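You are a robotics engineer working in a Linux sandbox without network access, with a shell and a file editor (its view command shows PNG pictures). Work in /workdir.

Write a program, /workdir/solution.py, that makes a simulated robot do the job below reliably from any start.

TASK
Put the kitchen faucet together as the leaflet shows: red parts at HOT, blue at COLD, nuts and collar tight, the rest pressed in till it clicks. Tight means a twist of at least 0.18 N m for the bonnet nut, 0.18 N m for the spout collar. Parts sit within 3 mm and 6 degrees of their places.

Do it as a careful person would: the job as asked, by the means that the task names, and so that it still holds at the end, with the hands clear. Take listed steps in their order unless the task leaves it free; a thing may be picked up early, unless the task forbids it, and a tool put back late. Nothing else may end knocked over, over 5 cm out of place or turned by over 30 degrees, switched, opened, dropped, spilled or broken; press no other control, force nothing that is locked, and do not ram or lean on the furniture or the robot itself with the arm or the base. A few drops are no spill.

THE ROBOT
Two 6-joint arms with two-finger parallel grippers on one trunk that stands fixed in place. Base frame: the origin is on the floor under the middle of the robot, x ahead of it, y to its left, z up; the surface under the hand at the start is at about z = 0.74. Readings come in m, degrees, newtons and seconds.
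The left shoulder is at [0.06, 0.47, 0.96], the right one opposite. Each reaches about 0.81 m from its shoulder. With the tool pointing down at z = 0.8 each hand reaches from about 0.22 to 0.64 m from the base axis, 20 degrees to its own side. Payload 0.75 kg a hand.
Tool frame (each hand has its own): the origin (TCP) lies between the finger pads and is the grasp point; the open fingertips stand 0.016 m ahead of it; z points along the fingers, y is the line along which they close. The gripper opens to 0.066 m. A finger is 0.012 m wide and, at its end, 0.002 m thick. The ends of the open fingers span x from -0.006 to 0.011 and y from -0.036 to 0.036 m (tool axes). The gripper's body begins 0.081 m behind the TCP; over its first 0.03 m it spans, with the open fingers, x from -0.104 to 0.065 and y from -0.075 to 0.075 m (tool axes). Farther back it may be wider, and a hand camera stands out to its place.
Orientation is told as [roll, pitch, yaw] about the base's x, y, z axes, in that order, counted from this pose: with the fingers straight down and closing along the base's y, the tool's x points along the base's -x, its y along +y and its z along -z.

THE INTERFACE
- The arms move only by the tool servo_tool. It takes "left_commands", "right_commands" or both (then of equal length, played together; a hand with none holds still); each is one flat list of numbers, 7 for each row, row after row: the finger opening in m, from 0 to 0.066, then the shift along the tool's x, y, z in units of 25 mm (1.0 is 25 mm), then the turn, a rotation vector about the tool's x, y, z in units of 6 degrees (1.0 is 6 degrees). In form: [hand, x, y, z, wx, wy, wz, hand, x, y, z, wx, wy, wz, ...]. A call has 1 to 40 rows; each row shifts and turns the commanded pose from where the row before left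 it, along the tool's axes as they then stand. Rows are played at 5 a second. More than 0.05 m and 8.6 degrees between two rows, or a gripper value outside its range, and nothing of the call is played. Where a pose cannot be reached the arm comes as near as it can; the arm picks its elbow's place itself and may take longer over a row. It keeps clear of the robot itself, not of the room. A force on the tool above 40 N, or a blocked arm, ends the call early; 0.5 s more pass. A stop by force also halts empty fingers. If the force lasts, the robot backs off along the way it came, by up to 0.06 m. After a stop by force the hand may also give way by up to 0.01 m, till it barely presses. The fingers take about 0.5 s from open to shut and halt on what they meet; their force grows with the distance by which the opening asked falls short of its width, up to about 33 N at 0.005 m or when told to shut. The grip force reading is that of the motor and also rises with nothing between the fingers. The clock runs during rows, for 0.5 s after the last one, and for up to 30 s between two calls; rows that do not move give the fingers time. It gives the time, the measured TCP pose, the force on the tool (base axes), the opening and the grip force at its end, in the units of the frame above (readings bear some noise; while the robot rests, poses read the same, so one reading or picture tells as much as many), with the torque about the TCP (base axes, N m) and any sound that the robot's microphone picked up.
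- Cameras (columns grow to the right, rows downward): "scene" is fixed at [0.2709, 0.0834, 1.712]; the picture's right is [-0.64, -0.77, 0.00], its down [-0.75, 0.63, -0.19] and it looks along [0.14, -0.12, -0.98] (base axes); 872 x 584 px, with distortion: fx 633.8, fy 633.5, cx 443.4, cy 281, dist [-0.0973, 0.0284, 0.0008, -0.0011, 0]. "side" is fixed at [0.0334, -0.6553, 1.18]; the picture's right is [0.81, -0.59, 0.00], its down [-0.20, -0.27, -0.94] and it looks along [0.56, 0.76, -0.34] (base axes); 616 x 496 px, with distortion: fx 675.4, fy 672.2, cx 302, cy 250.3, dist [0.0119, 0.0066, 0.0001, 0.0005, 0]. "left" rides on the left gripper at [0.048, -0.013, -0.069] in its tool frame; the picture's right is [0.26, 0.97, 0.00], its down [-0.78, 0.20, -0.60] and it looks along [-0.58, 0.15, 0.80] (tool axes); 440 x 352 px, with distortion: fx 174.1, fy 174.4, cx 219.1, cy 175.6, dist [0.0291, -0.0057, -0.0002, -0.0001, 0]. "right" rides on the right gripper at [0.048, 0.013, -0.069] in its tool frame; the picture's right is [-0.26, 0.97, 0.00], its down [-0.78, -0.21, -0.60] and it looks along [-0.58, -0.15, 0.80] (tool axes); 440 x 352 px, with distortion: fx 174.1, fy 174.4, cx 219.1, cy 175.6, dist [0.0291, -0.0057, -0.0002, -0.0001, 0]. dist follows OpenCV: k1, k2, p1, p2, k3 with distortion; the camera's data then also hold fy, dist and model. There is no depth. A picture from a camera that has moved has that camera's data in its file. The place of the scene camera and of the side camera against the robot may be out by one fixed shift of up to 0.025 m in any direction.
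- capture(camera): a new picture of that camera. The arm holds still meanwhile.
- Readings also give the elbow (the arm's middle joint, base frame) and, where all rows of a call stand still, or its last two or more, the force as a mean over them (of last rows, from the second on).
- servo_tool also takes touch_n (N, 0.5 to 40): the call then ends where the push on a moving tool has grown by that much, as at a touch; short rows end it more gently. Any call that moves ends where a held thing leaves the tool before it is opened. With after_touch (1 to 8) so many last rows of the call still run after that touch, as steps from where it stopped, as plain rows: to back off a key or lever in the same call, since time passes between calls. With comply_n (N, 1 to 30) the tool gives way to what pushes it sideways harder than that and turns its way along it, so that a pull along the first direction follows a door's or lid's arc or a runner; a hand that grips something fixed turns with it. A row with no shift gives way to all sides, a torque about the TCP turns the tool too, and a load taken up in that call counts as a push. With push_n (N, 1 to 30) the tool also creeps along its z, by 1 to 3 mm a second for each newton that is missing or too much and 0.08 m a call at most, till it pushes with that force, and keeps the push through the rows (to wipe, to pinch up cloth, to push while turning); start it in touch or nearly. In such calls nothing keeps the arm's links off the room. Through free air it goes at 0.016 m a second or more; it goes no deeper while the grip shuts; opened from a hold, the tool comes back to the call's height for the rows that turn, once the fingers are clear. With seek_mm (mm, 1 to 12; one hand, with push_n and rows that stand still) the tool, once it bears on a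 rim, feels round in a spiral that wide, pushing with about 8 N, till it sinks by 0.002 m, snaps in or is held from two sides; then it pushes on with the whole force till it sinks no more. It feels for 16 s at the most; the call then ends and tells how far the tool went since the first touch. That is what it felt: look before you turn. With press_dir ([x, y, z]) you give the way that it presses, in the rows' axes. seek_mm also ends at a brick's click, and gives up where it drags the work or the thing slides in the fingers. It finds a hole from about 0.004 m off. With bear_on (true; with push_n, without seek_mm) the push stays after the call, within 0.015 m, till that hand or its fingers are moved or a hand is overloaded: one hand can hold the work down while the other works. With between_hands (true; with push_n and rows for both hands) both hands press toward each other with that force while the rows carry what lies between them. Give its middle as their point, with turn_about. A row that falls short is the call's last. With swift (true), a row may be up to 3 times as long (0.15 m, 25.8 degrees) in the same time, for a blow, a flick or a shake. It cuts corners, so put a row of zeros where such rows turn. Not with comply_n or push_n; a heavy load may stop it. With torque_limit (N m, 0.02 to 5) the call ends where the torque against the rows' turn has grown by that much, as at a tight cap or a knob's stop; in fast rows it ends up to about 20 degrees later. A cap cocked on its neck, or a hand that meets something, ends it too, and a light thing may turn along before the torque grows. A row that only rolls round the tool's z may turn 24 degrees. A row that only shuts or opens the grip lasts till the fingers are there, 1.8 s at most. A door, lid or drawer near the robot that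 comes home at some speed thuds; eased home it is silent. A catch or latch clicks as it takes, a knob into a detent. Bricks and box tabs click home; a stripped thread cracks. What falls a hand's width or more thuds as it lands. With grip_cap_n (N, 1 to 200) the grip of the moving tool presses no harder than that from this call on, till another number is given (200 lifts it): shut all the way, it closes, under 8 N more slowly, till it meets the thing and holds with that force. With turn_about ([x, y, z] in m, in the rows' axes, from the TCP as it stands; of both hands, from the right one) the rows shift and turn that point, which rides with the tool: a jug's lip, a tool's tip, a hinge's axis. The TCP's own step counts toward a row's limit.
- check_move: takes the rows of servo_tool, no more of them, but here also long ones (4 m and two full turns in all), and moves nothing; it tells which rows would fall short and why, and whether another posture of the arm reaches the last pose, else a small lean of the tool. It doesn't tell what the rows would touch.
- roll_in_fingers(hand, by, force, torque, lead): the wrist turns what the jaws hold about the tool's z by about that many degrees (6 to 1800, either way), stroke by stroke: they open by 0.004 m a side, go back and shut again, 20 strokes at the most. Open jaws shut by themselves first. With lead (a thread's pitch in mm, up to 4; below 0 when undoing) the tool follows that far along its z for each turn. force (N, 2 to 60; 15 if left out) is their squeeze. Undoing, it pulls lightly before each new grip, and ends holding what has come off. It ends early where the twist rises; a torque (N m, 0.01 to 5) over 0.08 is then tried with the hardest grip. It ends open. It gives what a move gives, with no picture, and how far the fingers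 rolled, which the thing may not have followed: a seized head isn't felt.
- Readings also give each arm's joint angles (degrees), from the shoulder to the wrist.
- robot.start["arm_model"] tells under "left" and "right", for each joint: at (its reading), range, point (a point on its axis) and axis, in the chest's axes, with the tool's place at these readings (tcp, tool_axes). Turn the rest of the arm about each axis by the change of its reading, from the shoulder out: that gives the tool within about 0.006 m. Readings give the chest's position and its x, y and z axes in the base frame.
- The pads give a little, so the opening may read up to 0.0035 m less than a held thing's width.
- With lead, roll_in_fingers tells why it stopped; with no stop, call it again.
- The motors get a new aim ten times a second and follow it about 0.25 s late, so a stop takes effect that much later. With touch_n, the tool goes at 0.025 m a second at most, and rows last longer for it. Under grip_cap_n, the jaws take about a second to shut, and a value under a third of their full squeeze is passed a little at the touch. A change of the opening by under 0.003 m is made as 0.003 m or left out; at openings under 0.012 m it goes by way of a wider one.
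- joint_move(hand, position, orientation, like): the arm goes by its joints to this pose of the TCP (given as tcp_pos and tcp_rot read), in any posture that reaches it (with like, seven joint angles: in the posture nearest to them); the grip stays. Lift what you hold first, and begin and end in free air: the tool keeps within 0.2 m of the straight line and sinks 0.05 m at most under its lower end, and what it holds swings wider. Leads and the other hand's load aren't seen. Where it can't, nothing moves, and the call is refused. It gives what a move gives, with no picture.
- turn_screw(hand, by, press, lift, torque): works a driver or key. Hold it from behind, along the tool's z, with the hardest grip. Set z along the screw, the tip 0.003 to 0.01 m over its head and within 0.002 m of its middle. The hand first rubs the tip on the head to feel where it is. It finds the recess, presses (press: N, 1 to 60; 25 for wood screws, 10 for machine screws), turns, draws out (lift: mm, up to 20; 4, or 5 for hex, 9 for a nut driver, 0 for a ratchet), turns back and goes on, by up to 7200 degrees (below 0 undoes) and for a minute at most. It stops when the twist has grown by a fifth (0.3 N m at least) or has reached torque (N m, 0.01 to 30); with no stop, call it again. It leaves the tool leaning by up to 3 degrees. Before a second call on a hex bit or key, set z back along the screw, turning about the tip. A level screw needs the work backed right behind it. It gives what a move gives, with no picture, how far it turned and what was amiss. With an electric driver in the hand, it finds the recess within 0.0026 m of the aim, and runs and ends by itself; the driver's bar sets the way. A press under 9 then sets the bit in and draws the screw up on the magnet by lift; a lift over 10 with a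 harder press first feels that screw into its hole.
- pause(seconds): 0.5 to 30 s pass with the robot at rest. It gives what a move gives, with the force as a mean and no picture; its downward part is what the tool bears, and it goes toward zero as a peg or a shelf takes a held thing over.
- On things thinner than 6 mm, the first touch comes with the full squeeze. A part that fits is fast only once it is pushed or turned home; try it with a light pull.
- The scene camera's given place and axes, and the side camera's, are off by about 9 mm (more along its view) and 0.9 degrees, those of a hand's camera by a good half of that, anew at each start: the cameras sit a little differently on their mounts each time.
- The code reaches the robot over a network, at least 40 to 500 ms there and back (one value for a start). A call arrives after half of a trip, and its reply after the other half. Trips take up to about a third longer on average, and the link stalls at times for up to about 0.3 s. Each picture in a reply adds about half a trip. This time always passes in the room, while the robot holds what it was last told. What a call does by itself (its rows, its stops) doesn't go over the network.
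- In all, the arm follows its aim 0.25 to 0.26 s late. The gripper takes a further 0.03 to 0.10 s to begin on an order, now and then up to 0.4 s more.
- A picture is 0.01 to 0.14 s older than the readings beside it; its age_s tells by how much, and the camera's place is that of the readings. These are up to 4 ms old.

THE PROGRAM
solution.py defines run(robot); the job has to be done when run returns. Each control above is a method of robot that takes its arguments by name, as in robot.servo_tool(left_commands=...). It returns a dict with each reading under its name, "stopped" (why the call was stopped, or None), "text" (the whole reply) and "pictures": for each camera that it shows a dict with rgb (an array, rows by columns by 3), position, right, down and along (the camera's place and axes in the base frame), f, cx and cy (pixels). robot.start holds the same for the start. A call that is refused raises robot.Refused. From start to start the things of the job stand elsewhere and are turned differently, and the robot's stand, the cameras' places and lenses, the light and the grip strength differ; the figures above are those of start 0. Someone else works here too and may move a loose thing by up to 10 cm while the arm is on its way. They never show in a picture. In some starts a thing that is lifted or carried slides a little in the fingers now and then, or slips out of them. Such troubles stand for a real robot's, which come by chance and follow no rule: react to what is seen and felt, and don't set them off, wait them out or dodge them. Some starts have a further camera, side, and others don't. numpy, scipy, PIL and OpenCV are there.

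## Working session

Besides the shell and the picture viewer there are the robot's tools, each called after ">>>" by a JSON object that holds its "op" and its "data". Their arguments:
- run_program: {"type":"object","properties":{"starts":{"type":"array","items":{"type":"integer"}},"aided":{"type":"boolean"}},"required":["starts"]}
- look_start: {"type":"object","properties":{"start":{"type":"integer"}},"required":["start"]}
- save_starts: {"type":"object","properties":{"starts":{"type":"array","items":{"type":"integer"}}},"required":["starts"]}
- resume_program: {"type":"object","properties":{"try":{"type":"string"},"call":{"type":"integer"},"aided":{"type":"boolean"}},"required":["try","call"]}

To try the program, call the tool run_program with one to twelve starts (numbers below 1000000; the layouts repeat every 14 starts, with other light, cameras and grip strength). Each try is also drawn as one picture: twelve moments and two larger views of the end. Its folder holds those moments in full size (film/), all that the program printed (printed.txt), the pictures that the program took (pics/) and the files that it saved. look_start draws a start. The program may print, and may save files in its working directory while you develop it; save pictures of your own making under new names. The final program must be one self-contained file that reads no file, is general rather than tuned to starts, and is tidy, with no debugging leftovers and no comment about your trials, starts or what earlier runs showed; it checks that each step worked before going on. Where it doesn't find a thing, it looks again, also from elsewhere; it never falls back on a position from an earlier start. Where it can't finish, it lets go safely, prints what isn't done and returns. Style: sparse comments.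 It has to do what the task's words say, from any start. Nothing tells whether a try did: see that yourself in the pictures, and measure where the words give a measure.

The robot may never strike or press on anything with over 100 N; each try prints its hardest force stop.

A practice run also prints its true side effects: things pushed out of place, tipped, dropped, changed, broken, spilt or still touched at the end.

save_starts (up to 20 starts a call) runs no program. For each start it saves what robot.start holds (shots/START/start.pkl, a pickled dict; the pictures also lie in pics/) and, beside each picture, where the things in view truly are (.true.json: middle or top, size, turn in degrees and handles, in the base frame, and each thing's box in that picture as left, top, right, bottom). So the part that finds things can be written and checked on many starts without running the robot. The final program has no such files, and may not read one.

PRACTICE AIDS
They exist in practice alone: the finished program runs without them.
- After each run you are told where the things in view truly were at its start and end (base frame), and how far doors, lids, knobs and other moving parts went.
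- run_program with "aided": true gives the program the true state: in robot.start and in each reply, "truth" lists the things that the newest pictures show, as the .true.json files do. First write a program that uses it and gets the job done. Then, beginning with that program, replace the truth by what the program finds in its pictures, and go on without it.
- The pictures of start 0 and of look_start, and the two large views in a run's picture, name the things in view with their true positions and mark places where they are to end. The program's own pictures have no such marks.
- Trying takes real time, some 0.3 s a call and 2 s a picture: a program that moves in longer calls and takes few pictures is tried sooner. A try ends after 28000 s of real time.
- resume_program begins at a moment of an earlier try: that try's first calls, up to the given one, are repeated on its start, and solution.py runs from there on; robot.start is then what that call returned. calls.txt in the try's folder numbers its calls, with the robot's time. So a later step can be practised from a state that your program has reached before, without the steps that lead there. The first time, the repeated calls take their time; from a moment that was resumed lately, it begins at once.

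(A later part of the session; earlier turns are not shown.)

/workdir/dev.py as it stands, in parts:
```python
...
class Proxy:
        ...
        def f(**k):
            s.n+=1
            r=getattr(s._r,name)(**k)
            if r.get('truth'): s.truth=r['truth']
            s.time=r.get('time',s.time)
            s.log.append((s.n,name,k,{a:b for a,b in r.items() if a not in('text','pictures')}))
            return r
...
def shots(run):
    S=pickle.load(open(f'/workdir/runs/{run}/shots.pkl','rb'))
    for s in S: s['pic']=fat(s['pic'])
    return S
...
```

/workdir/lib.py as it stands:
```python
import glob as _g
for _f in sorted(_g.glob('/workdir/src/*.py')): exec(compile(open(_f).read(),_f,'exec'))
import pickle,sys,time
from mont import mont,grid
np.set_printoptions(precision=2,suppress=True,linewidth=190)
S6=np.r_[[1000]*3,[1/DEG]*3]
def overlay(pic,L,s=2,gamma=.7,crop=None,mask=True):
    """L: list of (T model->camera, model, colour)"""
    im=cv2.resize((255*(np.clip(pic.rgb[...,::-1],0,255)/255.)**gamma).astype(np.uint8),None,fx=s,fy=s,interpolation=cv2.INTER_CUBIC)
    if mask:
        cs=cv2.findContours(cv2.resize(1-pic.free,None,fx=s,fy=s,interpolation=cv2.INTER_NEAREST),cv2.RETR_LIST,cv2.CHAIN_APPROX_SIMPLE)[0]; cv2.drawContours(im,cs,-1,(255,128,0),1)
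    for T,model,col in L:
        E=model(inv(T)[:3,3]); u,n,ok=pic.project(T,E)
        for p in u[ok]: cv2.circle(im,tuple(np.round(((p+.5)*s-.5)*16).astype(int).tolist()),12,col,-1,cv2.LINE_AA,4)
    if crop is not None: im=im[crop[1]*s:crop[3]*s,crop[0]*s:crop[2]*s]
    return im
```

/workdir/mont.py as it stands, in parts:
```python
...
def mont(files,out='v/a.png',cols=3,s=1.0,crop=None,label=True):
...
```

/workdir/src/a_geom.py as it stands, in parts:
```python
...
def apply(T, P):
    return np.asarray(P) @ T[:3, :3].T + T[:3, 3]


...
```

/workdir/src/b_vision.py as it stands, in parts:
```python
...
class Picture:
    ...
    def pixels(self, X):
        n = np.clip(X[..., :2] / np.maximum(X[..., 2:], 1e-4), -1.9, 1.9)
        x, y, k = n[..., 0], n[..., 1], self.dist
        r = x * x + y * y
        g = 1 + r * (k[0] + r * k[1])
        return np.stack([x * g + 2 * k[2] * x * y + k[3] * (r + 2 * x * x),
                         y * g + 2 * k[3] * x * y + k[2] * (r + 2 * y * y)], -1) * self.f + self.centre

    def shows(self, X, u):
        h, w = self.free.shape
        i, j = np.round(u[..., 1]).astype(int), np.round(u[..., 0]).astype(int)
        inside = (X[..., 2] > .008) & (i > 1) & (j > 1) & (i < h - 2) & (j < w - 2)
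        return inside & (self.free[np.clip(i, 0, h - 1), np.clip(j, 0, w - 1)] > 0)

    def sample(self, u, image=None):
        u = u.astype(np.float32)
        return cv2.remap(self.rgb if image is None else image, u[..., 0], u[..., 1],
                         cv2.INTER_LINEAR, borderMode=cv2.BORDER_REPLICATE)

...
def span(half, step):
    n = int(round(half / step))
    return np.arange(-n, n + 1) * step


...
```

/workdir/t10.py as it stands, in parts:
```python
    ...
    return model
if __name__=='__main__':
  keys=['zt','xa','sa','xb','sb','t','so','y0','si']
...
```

```bash
cd /workdir; cut -c1-210 runs/006_start0/out.txt | grep -v shown | sed 's/  */ /g'
```

```text
fingers True
left 0 True [-16.4 4.4 -0.2 2.6 2.5 -2.4]
left 1 True [-0.1 1.5 0.5 0.1 -0.2 -0.2]
left 2 True [ 0.1 -0.2 0.4 0.1 -0. -0.1]
left 3 True [ 0.4 -0. -0.2 -0.1 -0.1 0. ]
left 4 True [ 0.1 -0.1 -0. -0. -0. 0. ]
left 5 True [-0. 0. -0.3 -0.1 0.1 -0.1]
left 6 True [ 0.1 0.1 -0. 0. -0. 0.1]
left 7 True [-0.2 0.1 0.1 0.1 0.1 -0. ]
[ 6.84 -21.11 -0.23] [-0.85 -0.51 0.75 1.95 1.97 2.76] [-4.4 2.66 -1.57 -0.34 0.07 -0.28]
fingers True
right 0 True [-20.1 4.6 -3.3 2.2 1.4 4.3]
right 1 True [ 0. -1. 0.1 -0.2 0.1 0.1]
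right 2 True [ 0.3 0.1 -0.4 0.1 0. 0. ]
right 3 True [-0. -0.3 -0.2 0. 0.1 0. ]
right 4 True [ 0.1 0.1 -0. 0. 0.1 0.1]
right 5 True [ 0.1 -0. -0.6 -0.1 -0.1 0.1]
right 6 True [ 0.1 -0.3 0.1 0. 0. -0. ]
right 7 True [ 0. 0. -0.3 -0. -0.1 -0.1]
[ -3.03 -25.92 0.89] [-1.04 -0.1 -0.23 4.06 -1.21 1.45] [ 1.18 1.1 2.22 -0.19 0.04 0.15]
CHECKPOINT cal 41
[[ 1. 0.02 0. -0.51]
 [-0.02 1. 0. 0. ]
 [ 0. 0. 1. 0. ]
 [ 0. 0. 0. 1. ]]
red valve cartridge True [-0. 0.8 0.5 -0.1 -0. -0. ] [-1.9 1.3 -0.1 0.3 0.1 -0.2]
red valve cartridge True [-0.1 -0.1 0.4 0.1 0.1 -0.1] [-1.2 -1. 0.8 -0.4 0.1 0.3]
red valve cartridge True [ 0.2 0.3 -0.4 0.1 -0.1 0. ] [ 1. 0.1 -0.6 0.2 -0.1 -0.1]
red valve cartridge True [ 0.3 -0.2 0.2 0.1 -0. -0. ] [-1.1 -0. -0.5 -0.1 0.2 0.1]
red valve cartridge False [ 0. -0. 0. -0. -0. -0.] [ 1.2 0.2 -0.4 -0. -0.2 -0. ]
red valve cartridge True [ 0. 0.1 -0.2 0. 0. -0. ] [-1.2 0.5 -1.6 0.1 -0. 0. ]
red valve cartridge True [ 0. 0. -0.2 -0.1 0. 0. ] [-0.5 -1.8 0.6 -0. 0.1 -0.3]
59 t114 at l p [ 1.3 0.7 -0.2 0. 0.3 0.2] F [ 0.9 -1.4 2.9] M [0.01 0.11 0.01] w 40.1 0.0 lag [ 0.6 0.1 0.4 -0.4 -0.2 0.6] 
62 t117 settled True 3 l p [-0.7 0.2 -0.5 -0. 0.1 0.1] F [ 7. -7.4 -4.4] M [ 0.05 0.09 -0.05] w 40.1 0.0 lag [ 0.5 1.8 0. -0.3 0.3 0.4] 
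64 t118 grip l p [-1.1 -0.7 -0.7 -0.1 0.1 0.1] F [ 8.1 -6.7 -0.8] M [0.06 0.03 0.09] w 13.6 33.6 lag [ 0.4 1.7 0.1 -0.4 0.2 0.4] 
66 t120 lift l p [-75. 190.1 827.3] F [ 0.4 -0.1 -6.1] M [-0.03 -0.14 -0.1 ] w 13.3 32.8 lag [ 0. 2. 1. -0.3 -0. 0.1] 
refused [0.31, 0.06, 1.42] [ 0.1 -0.29 0.95] it found no way there; nothing moved
red index button False [ 0. -0. 0. -0. -0. 0.] [-1.5 -0.7 -1.5 -0. 0.1 -0.3]
red index button True [ 0.1 -0. 0.1 -0. 0.1 -0. ] [ 0.4 -0.1 2.1 0. -0. -0.2]
red index button False [ 0. -0. 0. 0. -0. 0.] [-0.3 -1.6 1.1 -0. -0.2 0.1]
red index button False [ 0. 0. 0. 0. -0. 0.] [ 0.3 0.9 -0.2 -0. -0.3 0.2]
91 t159 at l p [-1.8 0.2 -2.2 0.1 0.4 -0.1] F [ 0.9 -0.2 2.9] M [0.08 0.06 0.03] w 40.1 0.0 lag [ 0. 0.2 0.4 -0.5 -0.1 0.6] 
97 t165 settled False 6 l p [-0.8 0.3 -0.8 0.3 0.4 0.4] F [ 5.4 -2.2 6.1] M [ 0.14 -0.14 0.04] w 40.1 0.4 lag [-0.3 0.1 -0.2 -0.1 -0.5 -0.1] 
99 t167 grip l p [-1.1 -0.7 -0.9 0.1 0.5 0.2] F [ 5.9 -2.1 7.6] M [ 0.11 0.16 -0.06] w 15.6 32.7 lag [-0.4 0.1 -0.2 -0.5 -0.5 0.2] 
101 t169 lift l p [ 14. 241. 808.3] F [-0.1 -0.5 -4.7] M [-0.01 -0.09 -0.09] w 15.6 33.7 lag [-0.3 1.9 1.3 -0.1 -0.4 -0.5] 
refused [0.31, 0.06, 1.42] [ 0.1 -0.29 0.95] it found no way there; nothing moved
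bonnet nut True [ 0.3 -0.5 -0.2 0.2 0.1 0.1] [ 0.8 0.3 -0.8 0. 0. 0.2]
bonnet nut False [ 0. -0. 0. -0. 0. 0.] [-0.6 0.1 2. -0.1 -0. 0.3]
bonnet nut True [ 0.1 0. -0.2 0.1 -0.1 -0.1] [ 2.2 -2.2 1.4 -0.3 -0.6 -0.1]
bonnet nut False [ 0. 0. 0. -0. -0. 0.] [-2.2 1.9 -2.2 0.4 0.5 -0.1]
bonnet nut False [ 0. 0. 0. -0. 0. -0.] [ 2.8 0.1 0.4 0.1 -0.4 0.3]
bonnet nut True [0. 0.1 0.5 0.2 0. 0. ] [-1.3 0.2 -0.4 -0.4 -0. 0.5]
bonnet nut True [ 0. -0.1 -0.4 -0.1 -0. 0. ] [-0. -1.3 -0.8 0. 0.3 -0.5]
133 t231 at l p [-0.8 0.5 -0.9 -0.2 0.1 0.1] F [-4.7 9.3 3.1] M [ 0.07 0.1 -0.04] w 65.6 0.0 lag [-0.1 0.2 1.1 0.1 0.3 -0.3] 
135 t233 settled True 2 l p [-0.4 -0.5 0.8 -0.4 0.1 -0.1] F [ 7. -10.5 -4.3] M [ 0.03 0.07 -0.06] w 65.6 0.1 lag [-0.2 1.8 0.2 -0. 0.2 -0. ] 
137 t235 grip l p [ 0.2 -0.1 0.4 -0.2 0. -0.2] F [ 5.5 -8.3 -1. ] M [-0.11 -0.02 0.14] w 35.4 32.7 lag [-0.2 1.8 0.3 0.2 0.1 -0. ] 
139 t237 lift l p [-161.9 46.3 796.8] F [-1. 0.2 -4.9] M [-0.07 -0.13 0.05] w 35.4 33.2 lag [ 0.2 2. 1.3 -0.1 -0.2 0.4] 
refused [0.31, 0.06, 1.42] [ 0.1 -0.29 0.95] it found no way there; nothing moved
spout collar True [-0.1 -0. 0.3 0.1 0. -0. ] [-1.2 -0.3 0.5 0.1 0.1 0.2]
spout collar True [-0.6 -0.1 -0.3 -0. -0. -0. ] [ 3. -0.3 0.9 -0.5 -0.3 0.1]
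spout collar False [ 0. 0. 0. 0. 0. -0.] [-1.7 -0.4 0.8 0.4 0.3 0.1]
spout collar False [-0. 0. 0. -0. 0. -0.] [ 2.1 1.9 1.1 0.2 -0.6 0.1]
spout collar False [0. 0. 0. 0. 0. 0.] [-3.4 -2.9 -2.2 -0.8 0.7 -0.2]
spout collar True [-0.1 0.1 0.4 0. 0. 0. ] [-0.9 -1.4 -0.9 -0.3 0.1 -0.1]
spout collar True [ 0.1 0. -0. 0. 0. -0.1] [0.1 0. 0.9 0.2 0. 0.2]
171 t299 at r p [ 0.8 -0.3 -0.6 -0.1 -0.2 -0. ] F [0.2 2.7 2.6] M [-0.12 0.04 0.12] w 66.0 0.0 lag [ 0.2 0.5 0.2 -0.1 -0.1 -0.3] 
172 t300 settled True 1 r p [ 0.6 0.3 1.3 -0. -0.4 0.3] F [-5.1 -9.4 1.5] M [ 0.08 -0.14 0.04] w 66.0 0.2 lag [ 0.2 0.6 0.8 0.1 -0.1 -0.3] 
174 t301 grip r p [ 0.1 0.1 1.9 -0. -0.3 0.5] F [-3.7 -6.7 3. ] M [-0.15 0.04 0.05] w 40.1 33.1 lag [ 0.2 0.7 0.8 -0. -0.2 -0. ] 
176 t303 lift r p [-217.3 -31.9 803.7] F [ 0.8 0.9 -5.4] M [ 0.17 -0.02 -0.13] w 40.1 33.2 lag [-0.3 2.2 0.8 0. -0.2 0.4] 
refused [0.31, 0.02, 1.37] [0.1 0.29 0.95] it found no way there; nothing moved
cross handle True [-0.1 -0.3 0.1 0. 0.1 0. ] [-0.1 -0.3 -0.4 -0.1 0.4 -0.3]
cross handle True [ 0.1 0.2 0.1 -0. -0. 0. ] [ 1.9 -1.4 1.5 0. -0.6 -0.1]
cross handle True [ 0.1 -0.1 -0.4 0. -0. -0.1] [-1. -0.1 -1.4 -0.2 0.4 -0.2]
cross handle False [ 0. -0. 0. 0. 0. 0.] [-1.2 -1. -1.6 -0.3 0.2 0.1]
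cross handle False [ 0. 0. 0. 0. 0. -0.] [ 1.3 3.2 3.3 0.9 -0.2 0.2]
cross handle True [ 0.2 -0.1 0.3 0.1 0. 0.1] [-0.1 -1.5 -1.8 -0.4 -0. 0.1]
cross handle True [ 0.1 0. -0.1 -0.1 0. 0.1] [-0.2 0.3 1.1 0.2 0.1 -0. ]
208 t366 at r p [-0.8 -0.3 -0.6 -0.1 0.1 -0.2] F [2. 1.6 2.7] M [-0.06 0.1 -0.17] w 44.9 0.0 lag [-0.3 0.4 -0. 0.2 0.1 0.3] 
211 t369 settled True 3 r p [-0.3 0.3 0.2 0.2 -0.1 -0.3] F [-5. -6.6 2.4] M [ 0.01 -0.04 -0.1 ] w 44.9 0.2 lag [-0.3 0.5 0.7 0.2 0.4 0.2] 
213 t371 grip r p [-0.7 -0.4 0.2 0. 0. -0.4] F [-4.2 -5.4 2.4] M [-0.08 0.11 -0.1 ] w 28.6 33.0 lag [-0.3 0.6 0.6 0.1 0.2 0.2] 
215 t373 lift r p [-149.7 -125.8 809.8] F [ 0.5 -1.5 -6.5] M [ 0.07 -0.07 0.17] w 28.6 32.9 lag [-0.2 1.9 1. -0.2 -0.2 -0.1] 
refused [0.31, 0.02, 1.37] [0.1 0.29 0.95] it found no way there; nothing moved
spout bushing False [ 0. 0. 0. -0. 0. -0.] [-0.2 -0.2 0.6 -0.1 0. 0.1]
spout bushing True [-0.2 0.3 0. -0. -0.1 -0.1] [-2.5 0.2 -4.2 -0.1 0.4 0.3]
spout bushing True [ 0.1 -0.3 -0. -0.1 0.2 0. ] [ 0.9 0.2 2. -0. -0.2 -0.4]
spout bushing False [ 0. 0. 0. -0. 0. -0.] [-0.3 0.9 1.5 -0.1 -0.3 0. ]
240 t417 at r p [-0.3 1.1 1.3 0.1 0. -0.1] F [0.3 0.6 3.5] M [-0.1 0.07 -0.03] w 50.0 0.2 lag [ 0.2 0.5 -0. -0.2 0. -0.1] 
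246 t423 settled False 6 r p [-0.4 -0.8 -2.4 -0.6 0.2 -0. ] F [ 4.5 3.2 -3.9] M [-0.08 0.04 -0.08] w 50.0 0.1 lag [-0.3 1.5 0.1 1.3 -0.1 -1.2] 
248 t424 grip r p [-0.1 -0.5 -2.5 -0.3 0.2 -0.3] F [ 5.2 2.8 -4.4] M [ 0.09 -0.04 0.07] w 0.0 25.4 lag [-0.3 1.5 0.1 1.3 0. -1.5] 
250 t426 lift r p [ -87.8 -253. 843.2] F [-1.6 -0.2 -5.1] M [ 0.09 -0.09 -0.05] w 0.0 26.4 lag [-0.2 1.3 1.1 0.7 -0.1 -0.5] 
refused [0.31, 0.02, 1.37] [0.1 0.29 0.95] it found no way there; nothing moved
```

View /workdir/runs/006_start0/film.png

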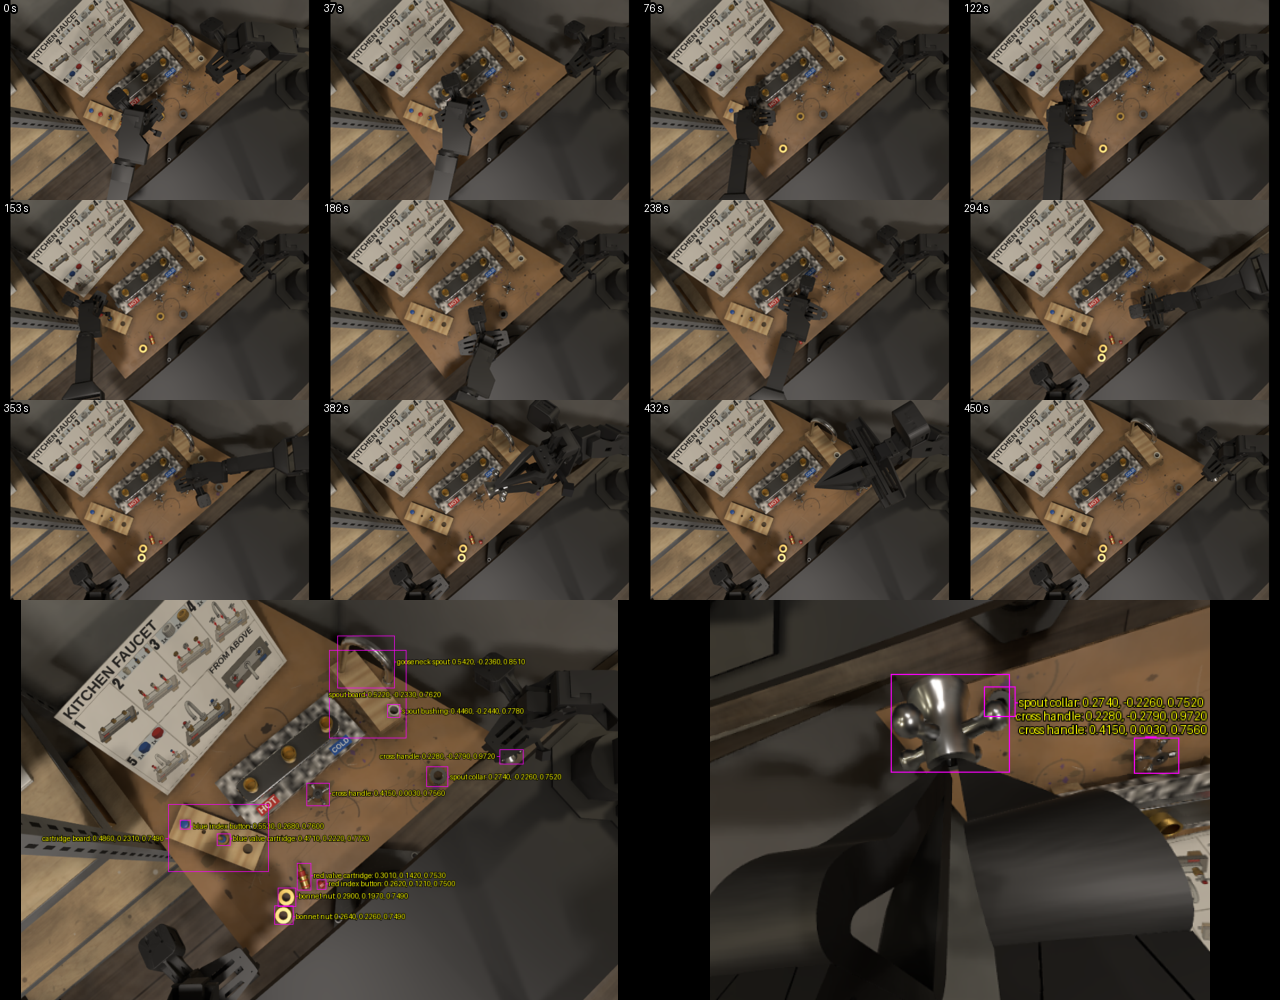

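```bash
cd /workdir; cat > t16.py <<'E'
from dev import *
S=shots('006_start0'); ims=[]
for nm in('red valve cartridge','red index button','bonnet nut','spout collar','cross handle'):
    for s in [s for s in S if s['tag']==nm+' shown'][:2]:
        t=[t for t in s['truth'] if t['name']==nm and t['centre'][2]>1.2]
        if not t: continue
        b=t[0]['box']; c=((b[0]+b[2])//2,(b[1]+b[3])//2); ims.append(overlay(s['pic'],[],3,.7,(c[0]-80,c[1]-80,c[0]+80,c[1]+80)))
mont(ims,cols=4)
ims=[overlay(s['pic'],[],3,.7,(140,70,300,230),mask=False) for s in S if s['tag'].endswith((' held',))]+[overlay(s['pic'],[],3,.7,(140,70,300,230),mask=False) for s in S if s['tag'] in('cross handle open','spout bushing open')]
mont(ims,out='v/b.png',cols=4)
E
python3 t16.py
```

```text
Traceback (most recent call last):
  File "/workdir/t16.py", line 7, in <module>
    b=t[0]['box']; c=((b[0]+b[2])//2,(b[1]+b[3])//2); ims.append(overlay(s['pic'],[],3,.7,(c[0]-80,c[1]-80,c[0]+80,c[1]+80)))
      ~~~~^^^^^^^
KeyError: 'box'
```

View /workdir/v/a.png

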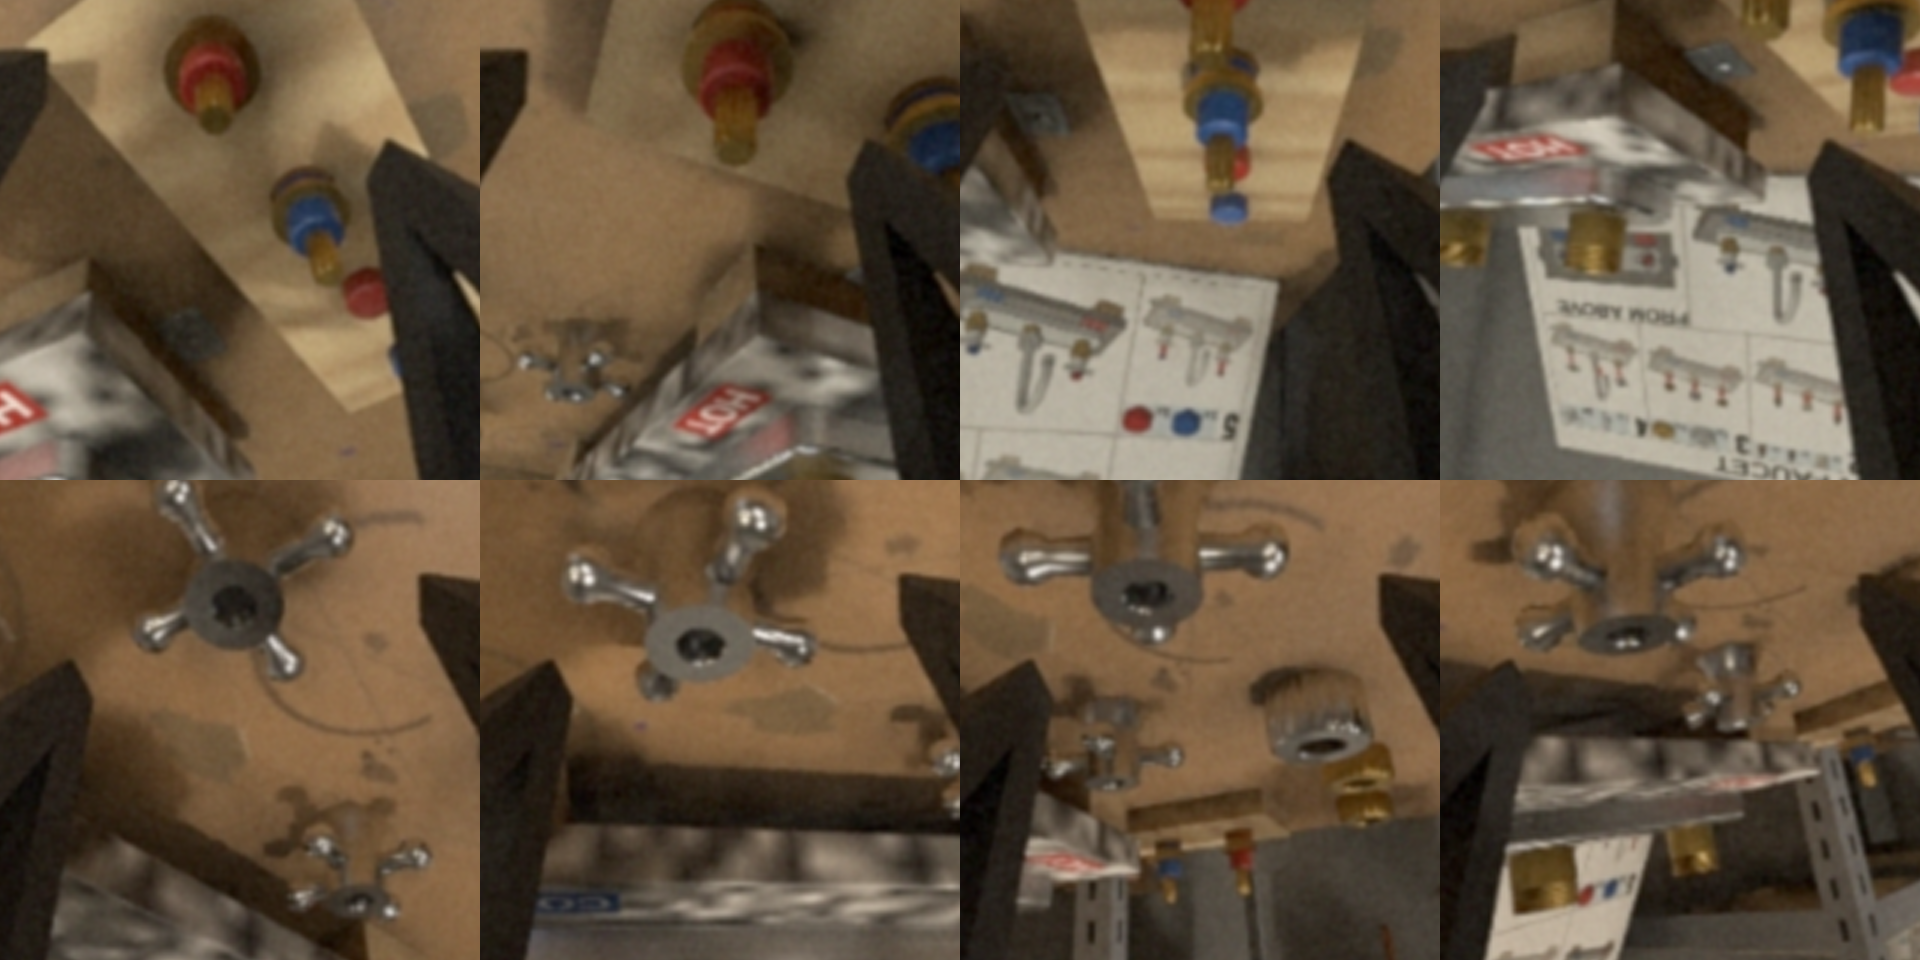

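View /workdir/v/b.png

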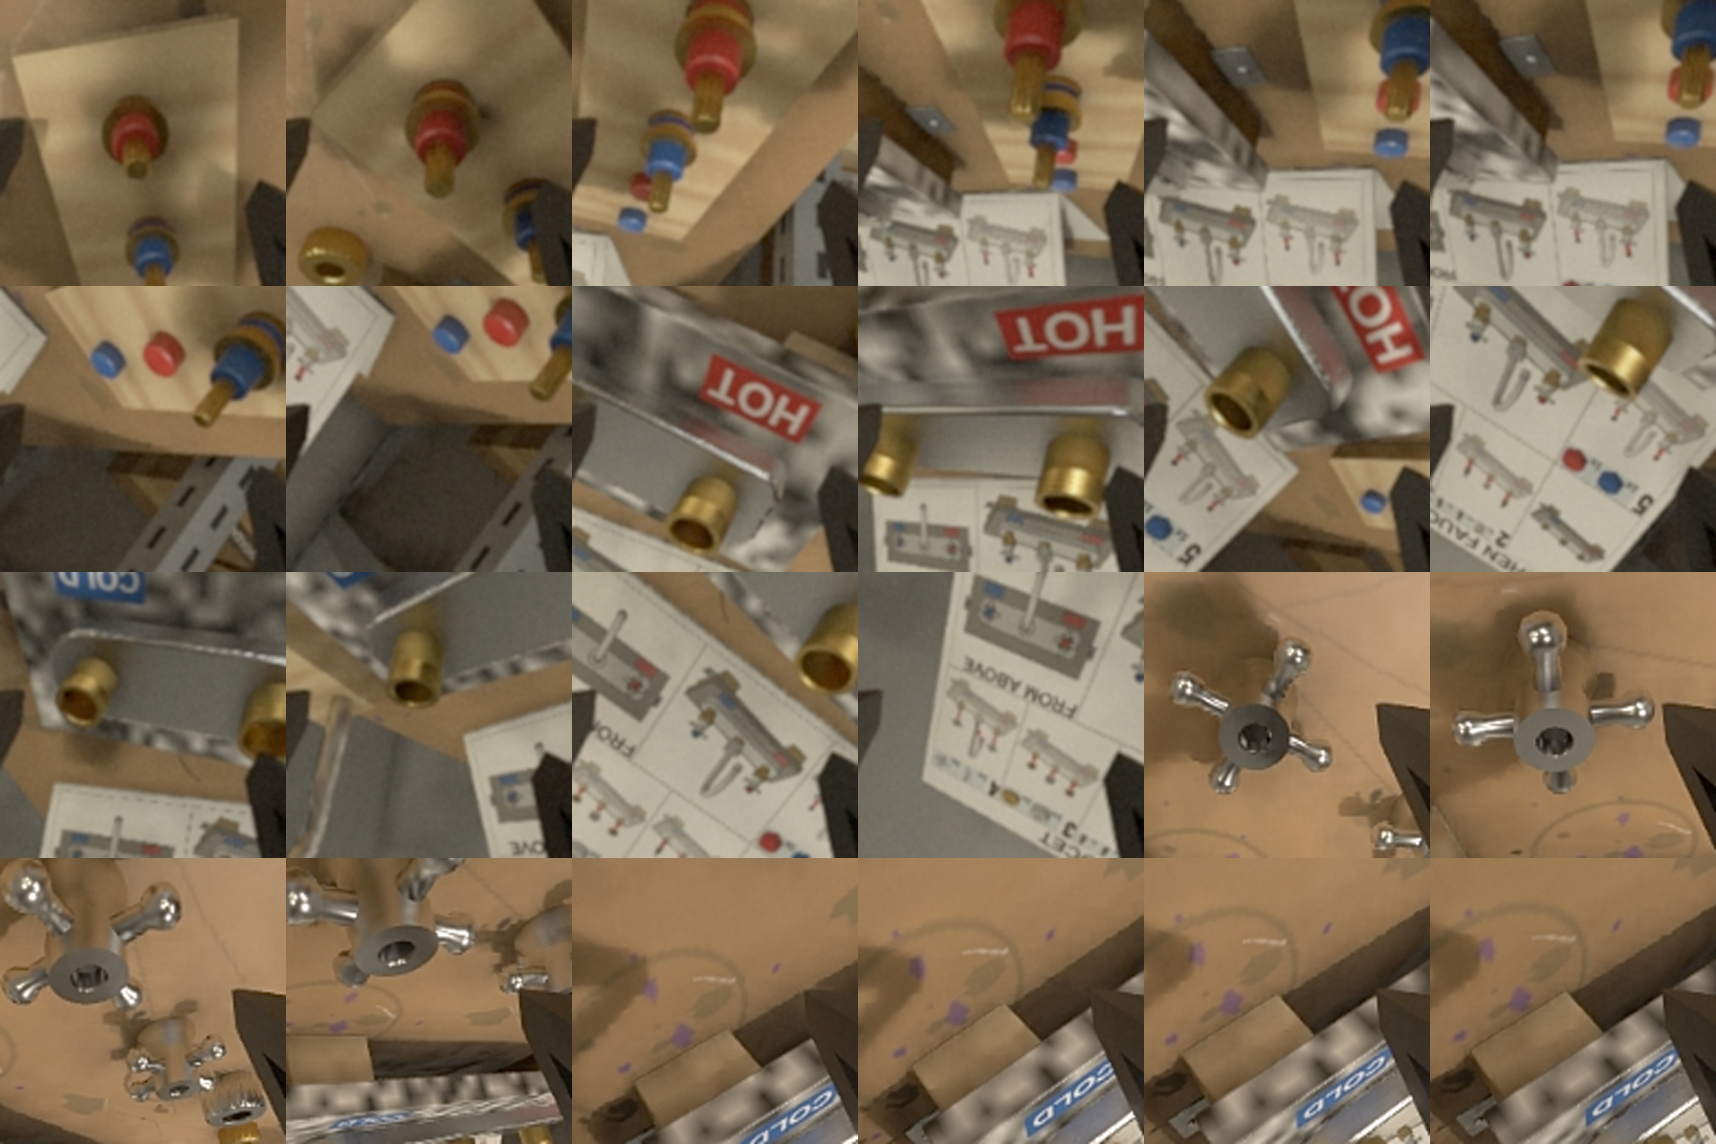

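```bash
cd /workdir; rm -f v/*.png; sed -i "s/b=t\[0\]\['box'\]; c=((b\[0\]+b\[2\])\/\/2,(b\[1\]+b\[3\])\/\/2);/c=s['pic'].pixels(apply(inv(s['pic'].T),t[0]['centre'])).astype(int);/" t16.py; python3 t16.py
```

```text
(no output)
```

View /workdir/v/a.png

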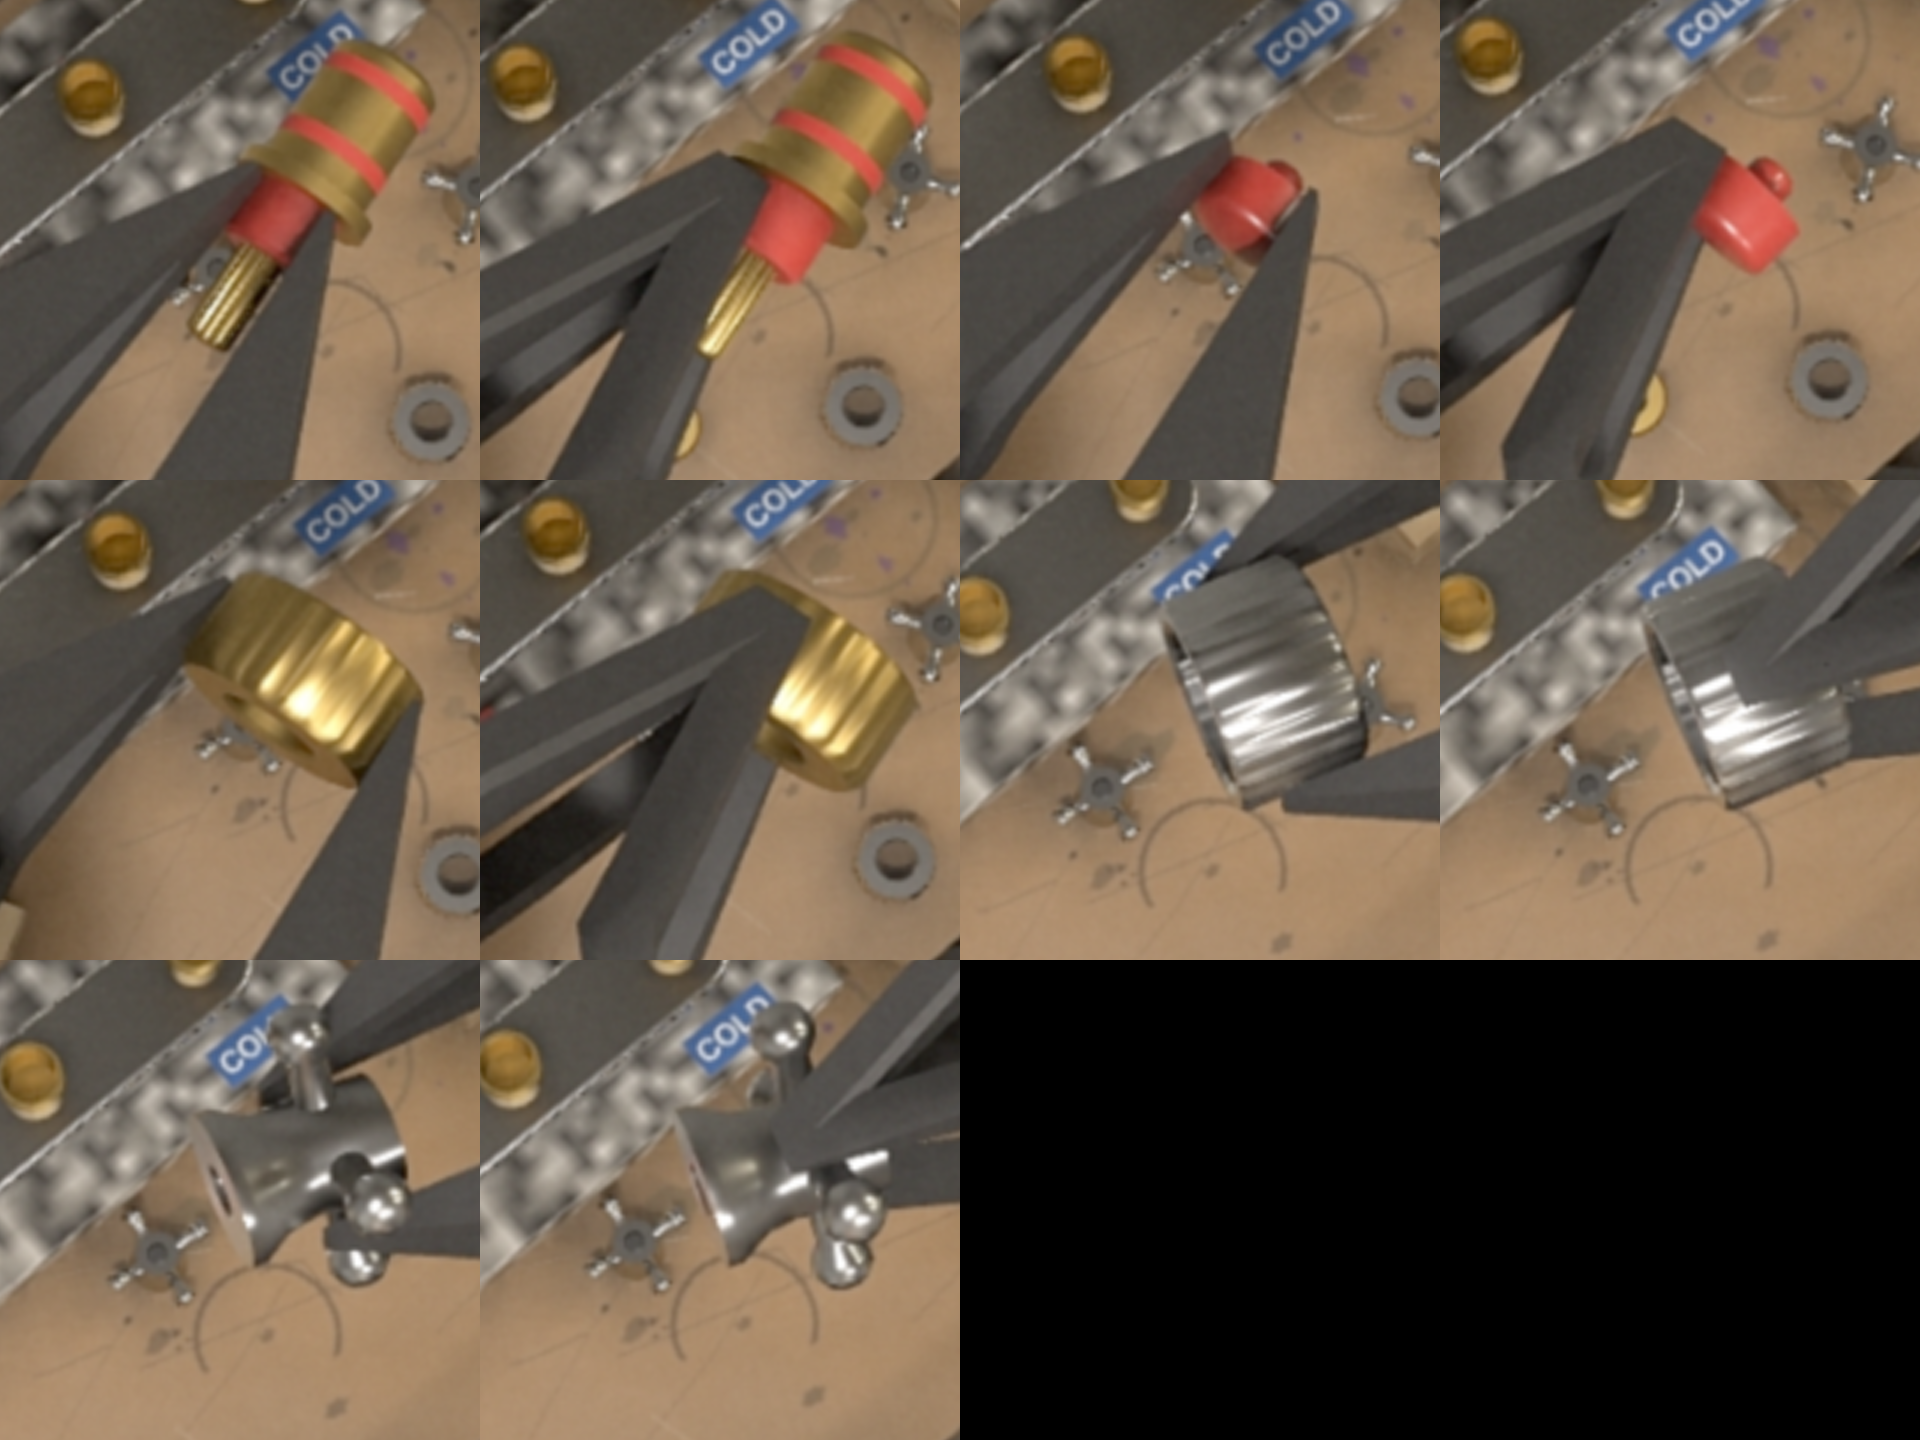

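View /workdir/v/b.png

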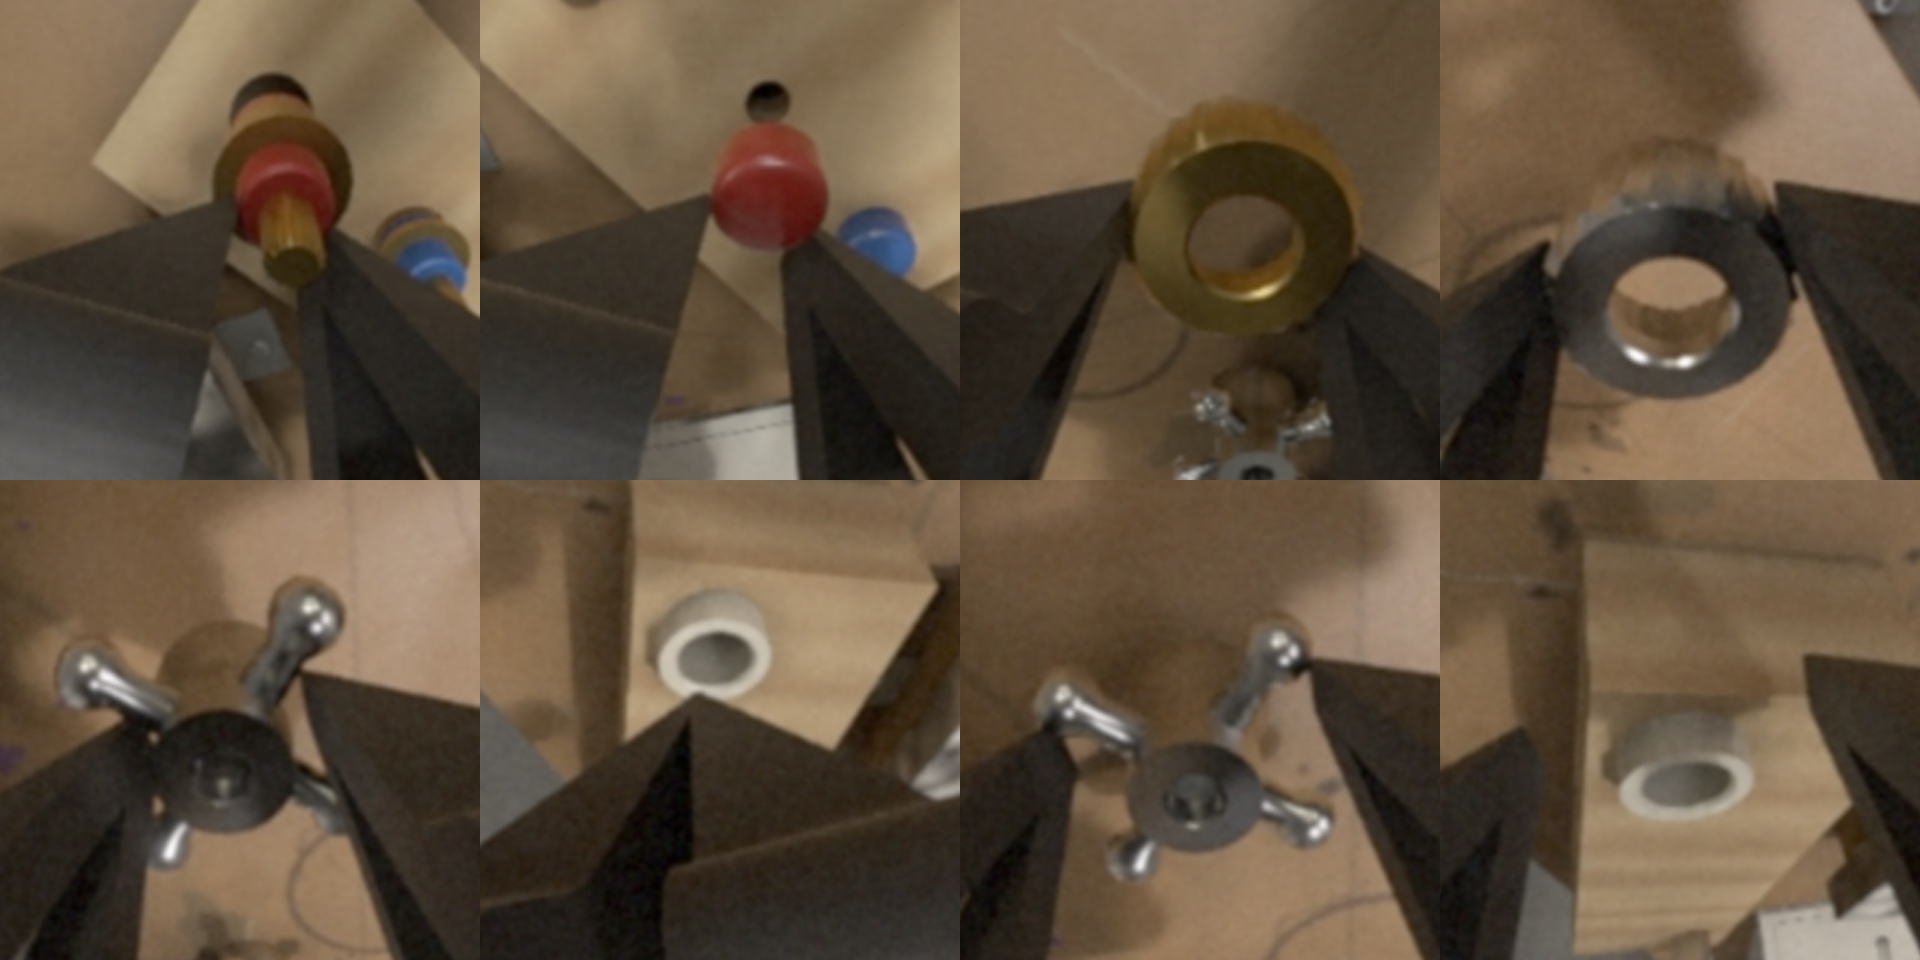

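```bash
cd /workdir; rm -f v/*.png; cat > t17.py <<'E'
from dev import *
from scipy.optimize import minimize
from scipy.ndimage import maximum_filter
def rz(pics,c,rs,zs):
    a=np.arange(48)*2*np.pi/48; o=np.c_[np.cos(a),np.sin(a),0*a]; acc=0; cnt=0
    P=(c[None,None,None]+rs[None,:,None,None]*o[None,None]+zs[:,None,None,None]*UP)
    for pic in pics:
        X=apply(inv(pic.T),P); u=pic.pixels(X); ok=pic.shows(X,u)
        t=np.roll(u,-1,2)-np.roll(u,1,2); n=np.stack([t[...,1],-t[...,0]],-1); n/=norm(n,axis=-1,keepdims=True)+1e-9
        sh=u.shape[:3]; f=lambda v:pic.sample(v.reshape(sh[0],-1,2)).reshape(*sh,3)
        A,B=f(u+.5*n),f(u-.5*n); e=norm(A-B,axis=-1)/((A+B).mean(-1)/2+15)/1.7
        acc=acc+(np.minimum(e,.2)*ok).sum(2); cnt=cnt+ok.sum(2)
    return acc/(cnt+1)
def showrz(m,rs,zs,s=4,title=''):
    im=cv2.applyColorMap(np.uint8(255*(m-m.min())/(m.max()-m.min()))[::-1],cv2.COLORMAP_INFERNO); im=cv2.resize(im,None,fx=s,fy=s,interpolation=cv2.INTER_NEAREST)
    pk=np.argwhere((m==maximum_filter(m,7))&(m>m.min()+.3*(m.max()-m.min())))
    print(title,[(a,b,c) for a,b,c in sorted([(round(float(m[i,j]),3),round(float(rs[j]*1000),2),round(float(zs[i]*1000),1)) for i,j in pk],reverse=True)[:9]])
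    cv2.putText(im,title,(3,14),0,.5,(0,255,0),1); return im
def axis(pics,c,rs,zs):
    c=c*[1,1,0]
    for st in(.0015,.0005,.0002):
        G=[c+[x,y,0] for x in span(3*st,st) for y in span(3*st,st)]; sc=[rz(pics,g,rs,zs).max() for g in G]; c=G[int(np.argmax(sc))]
    return c
if __name__=='__main__':
  S=shots('006_start0'); ims=[]; out={}
  for nm,r,z,z0,z1 in(('red valve cartridge',12.5,771,752,804),('red index button',8.5,767,750,775),('bonnet nut',8.5,758,735,765),('spout collar',10.3,765,735,770),('cross handle',10.5,772,735,777),('spout bushing',13,793,778,798)):
    V=[s for s in S if s['tag'] in(nm,nm+' open')]; c0=V[0]['c']
    if nm=='spout bushing': V=V[-1:]; continue
    pics=[s['pic'] for s in V]
    c=axis(pics,c0,(r+span(1.5,.3))*MM,(z+span(2,.5))*MM); print(nm,(c-c0)[:2]*1000); out[nm]=c
    rs=np.arange(2,23,.25)*MM; zs=np.arange(z0,z1,.3)*MM; ims.append(showrz(rz(pics,c,rs,zs),rs,zs,title=nm))
  mont(ims,cols=5); pickle.dump(out,open('axes006.pkl','wb'))
E
python3 t17.py
```

```text
red valve cartridge [-3.6  6.6]
red valve cartridge [(0.128, 3.25, 801.2), (0.127, 12.5, 773.0), (0.12, 8.25, 782.9), (0.108, 8.75, 778.7), (0.105, 7.25, 785.3), (0.095, 11.5, 761.3), (0.093, 10.5, 757.1), (0.083, 4.5, 787.7), (0.067, 5.5, 777.2)]
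red index button [-4.4  6.6]
red index button [(0.11, 9.25, 767.4), (0.074, 11.0, 762.0), (0.074, 10.0, 759.6), (0.073, 2.0, 753.9), (0.056, 5.0, 750.0), (0.055, 4.5, 759.0), (0.042, 12.75, 767.4)]
bonnet nut [-2.2  4.9]
bonnet nut [(0.195, 8.5, 758.1), (0.124, 17.0, 759.6), (0.11, 5.0, 764.7), (0.104, 19.0, 756.6), (0.087, 13.0, 744.0), (0.084, 5.0, 747.9), (0.084, 4.25, 745.2), (0.081, 17.25, 737.1), (0.081, 3.25, 742.2)]
spout collar [-0.8  4.5]
spout collar [(0.177, 9.75, 765.0), (0.143, 18.5, 766.2), (0.084, 7.5, 758.1), (0.079, 14.5, 753.3), (0.078, 14.5, 751.5), (0.075, 3.0, 750.0), (0.072, 13.5, 745.5), (0.072, 2.25, 751.8), (0.07, 2.0, 746.1)]
cross handle [0.8 5.5]
cross handle [(0.146, 11.0, 773.1), (0.131, 4.5, 772.5), (0.119, 3.5, 770.1), (0.085, 7.0, 762.0), (0.083, 2.0, 772.8), (0.081, 8.0, 764.7), (0.073, 4.0, 754.5), (0.07, 8.5, 758.4), (0.07, 2.0, 743.4)]
```

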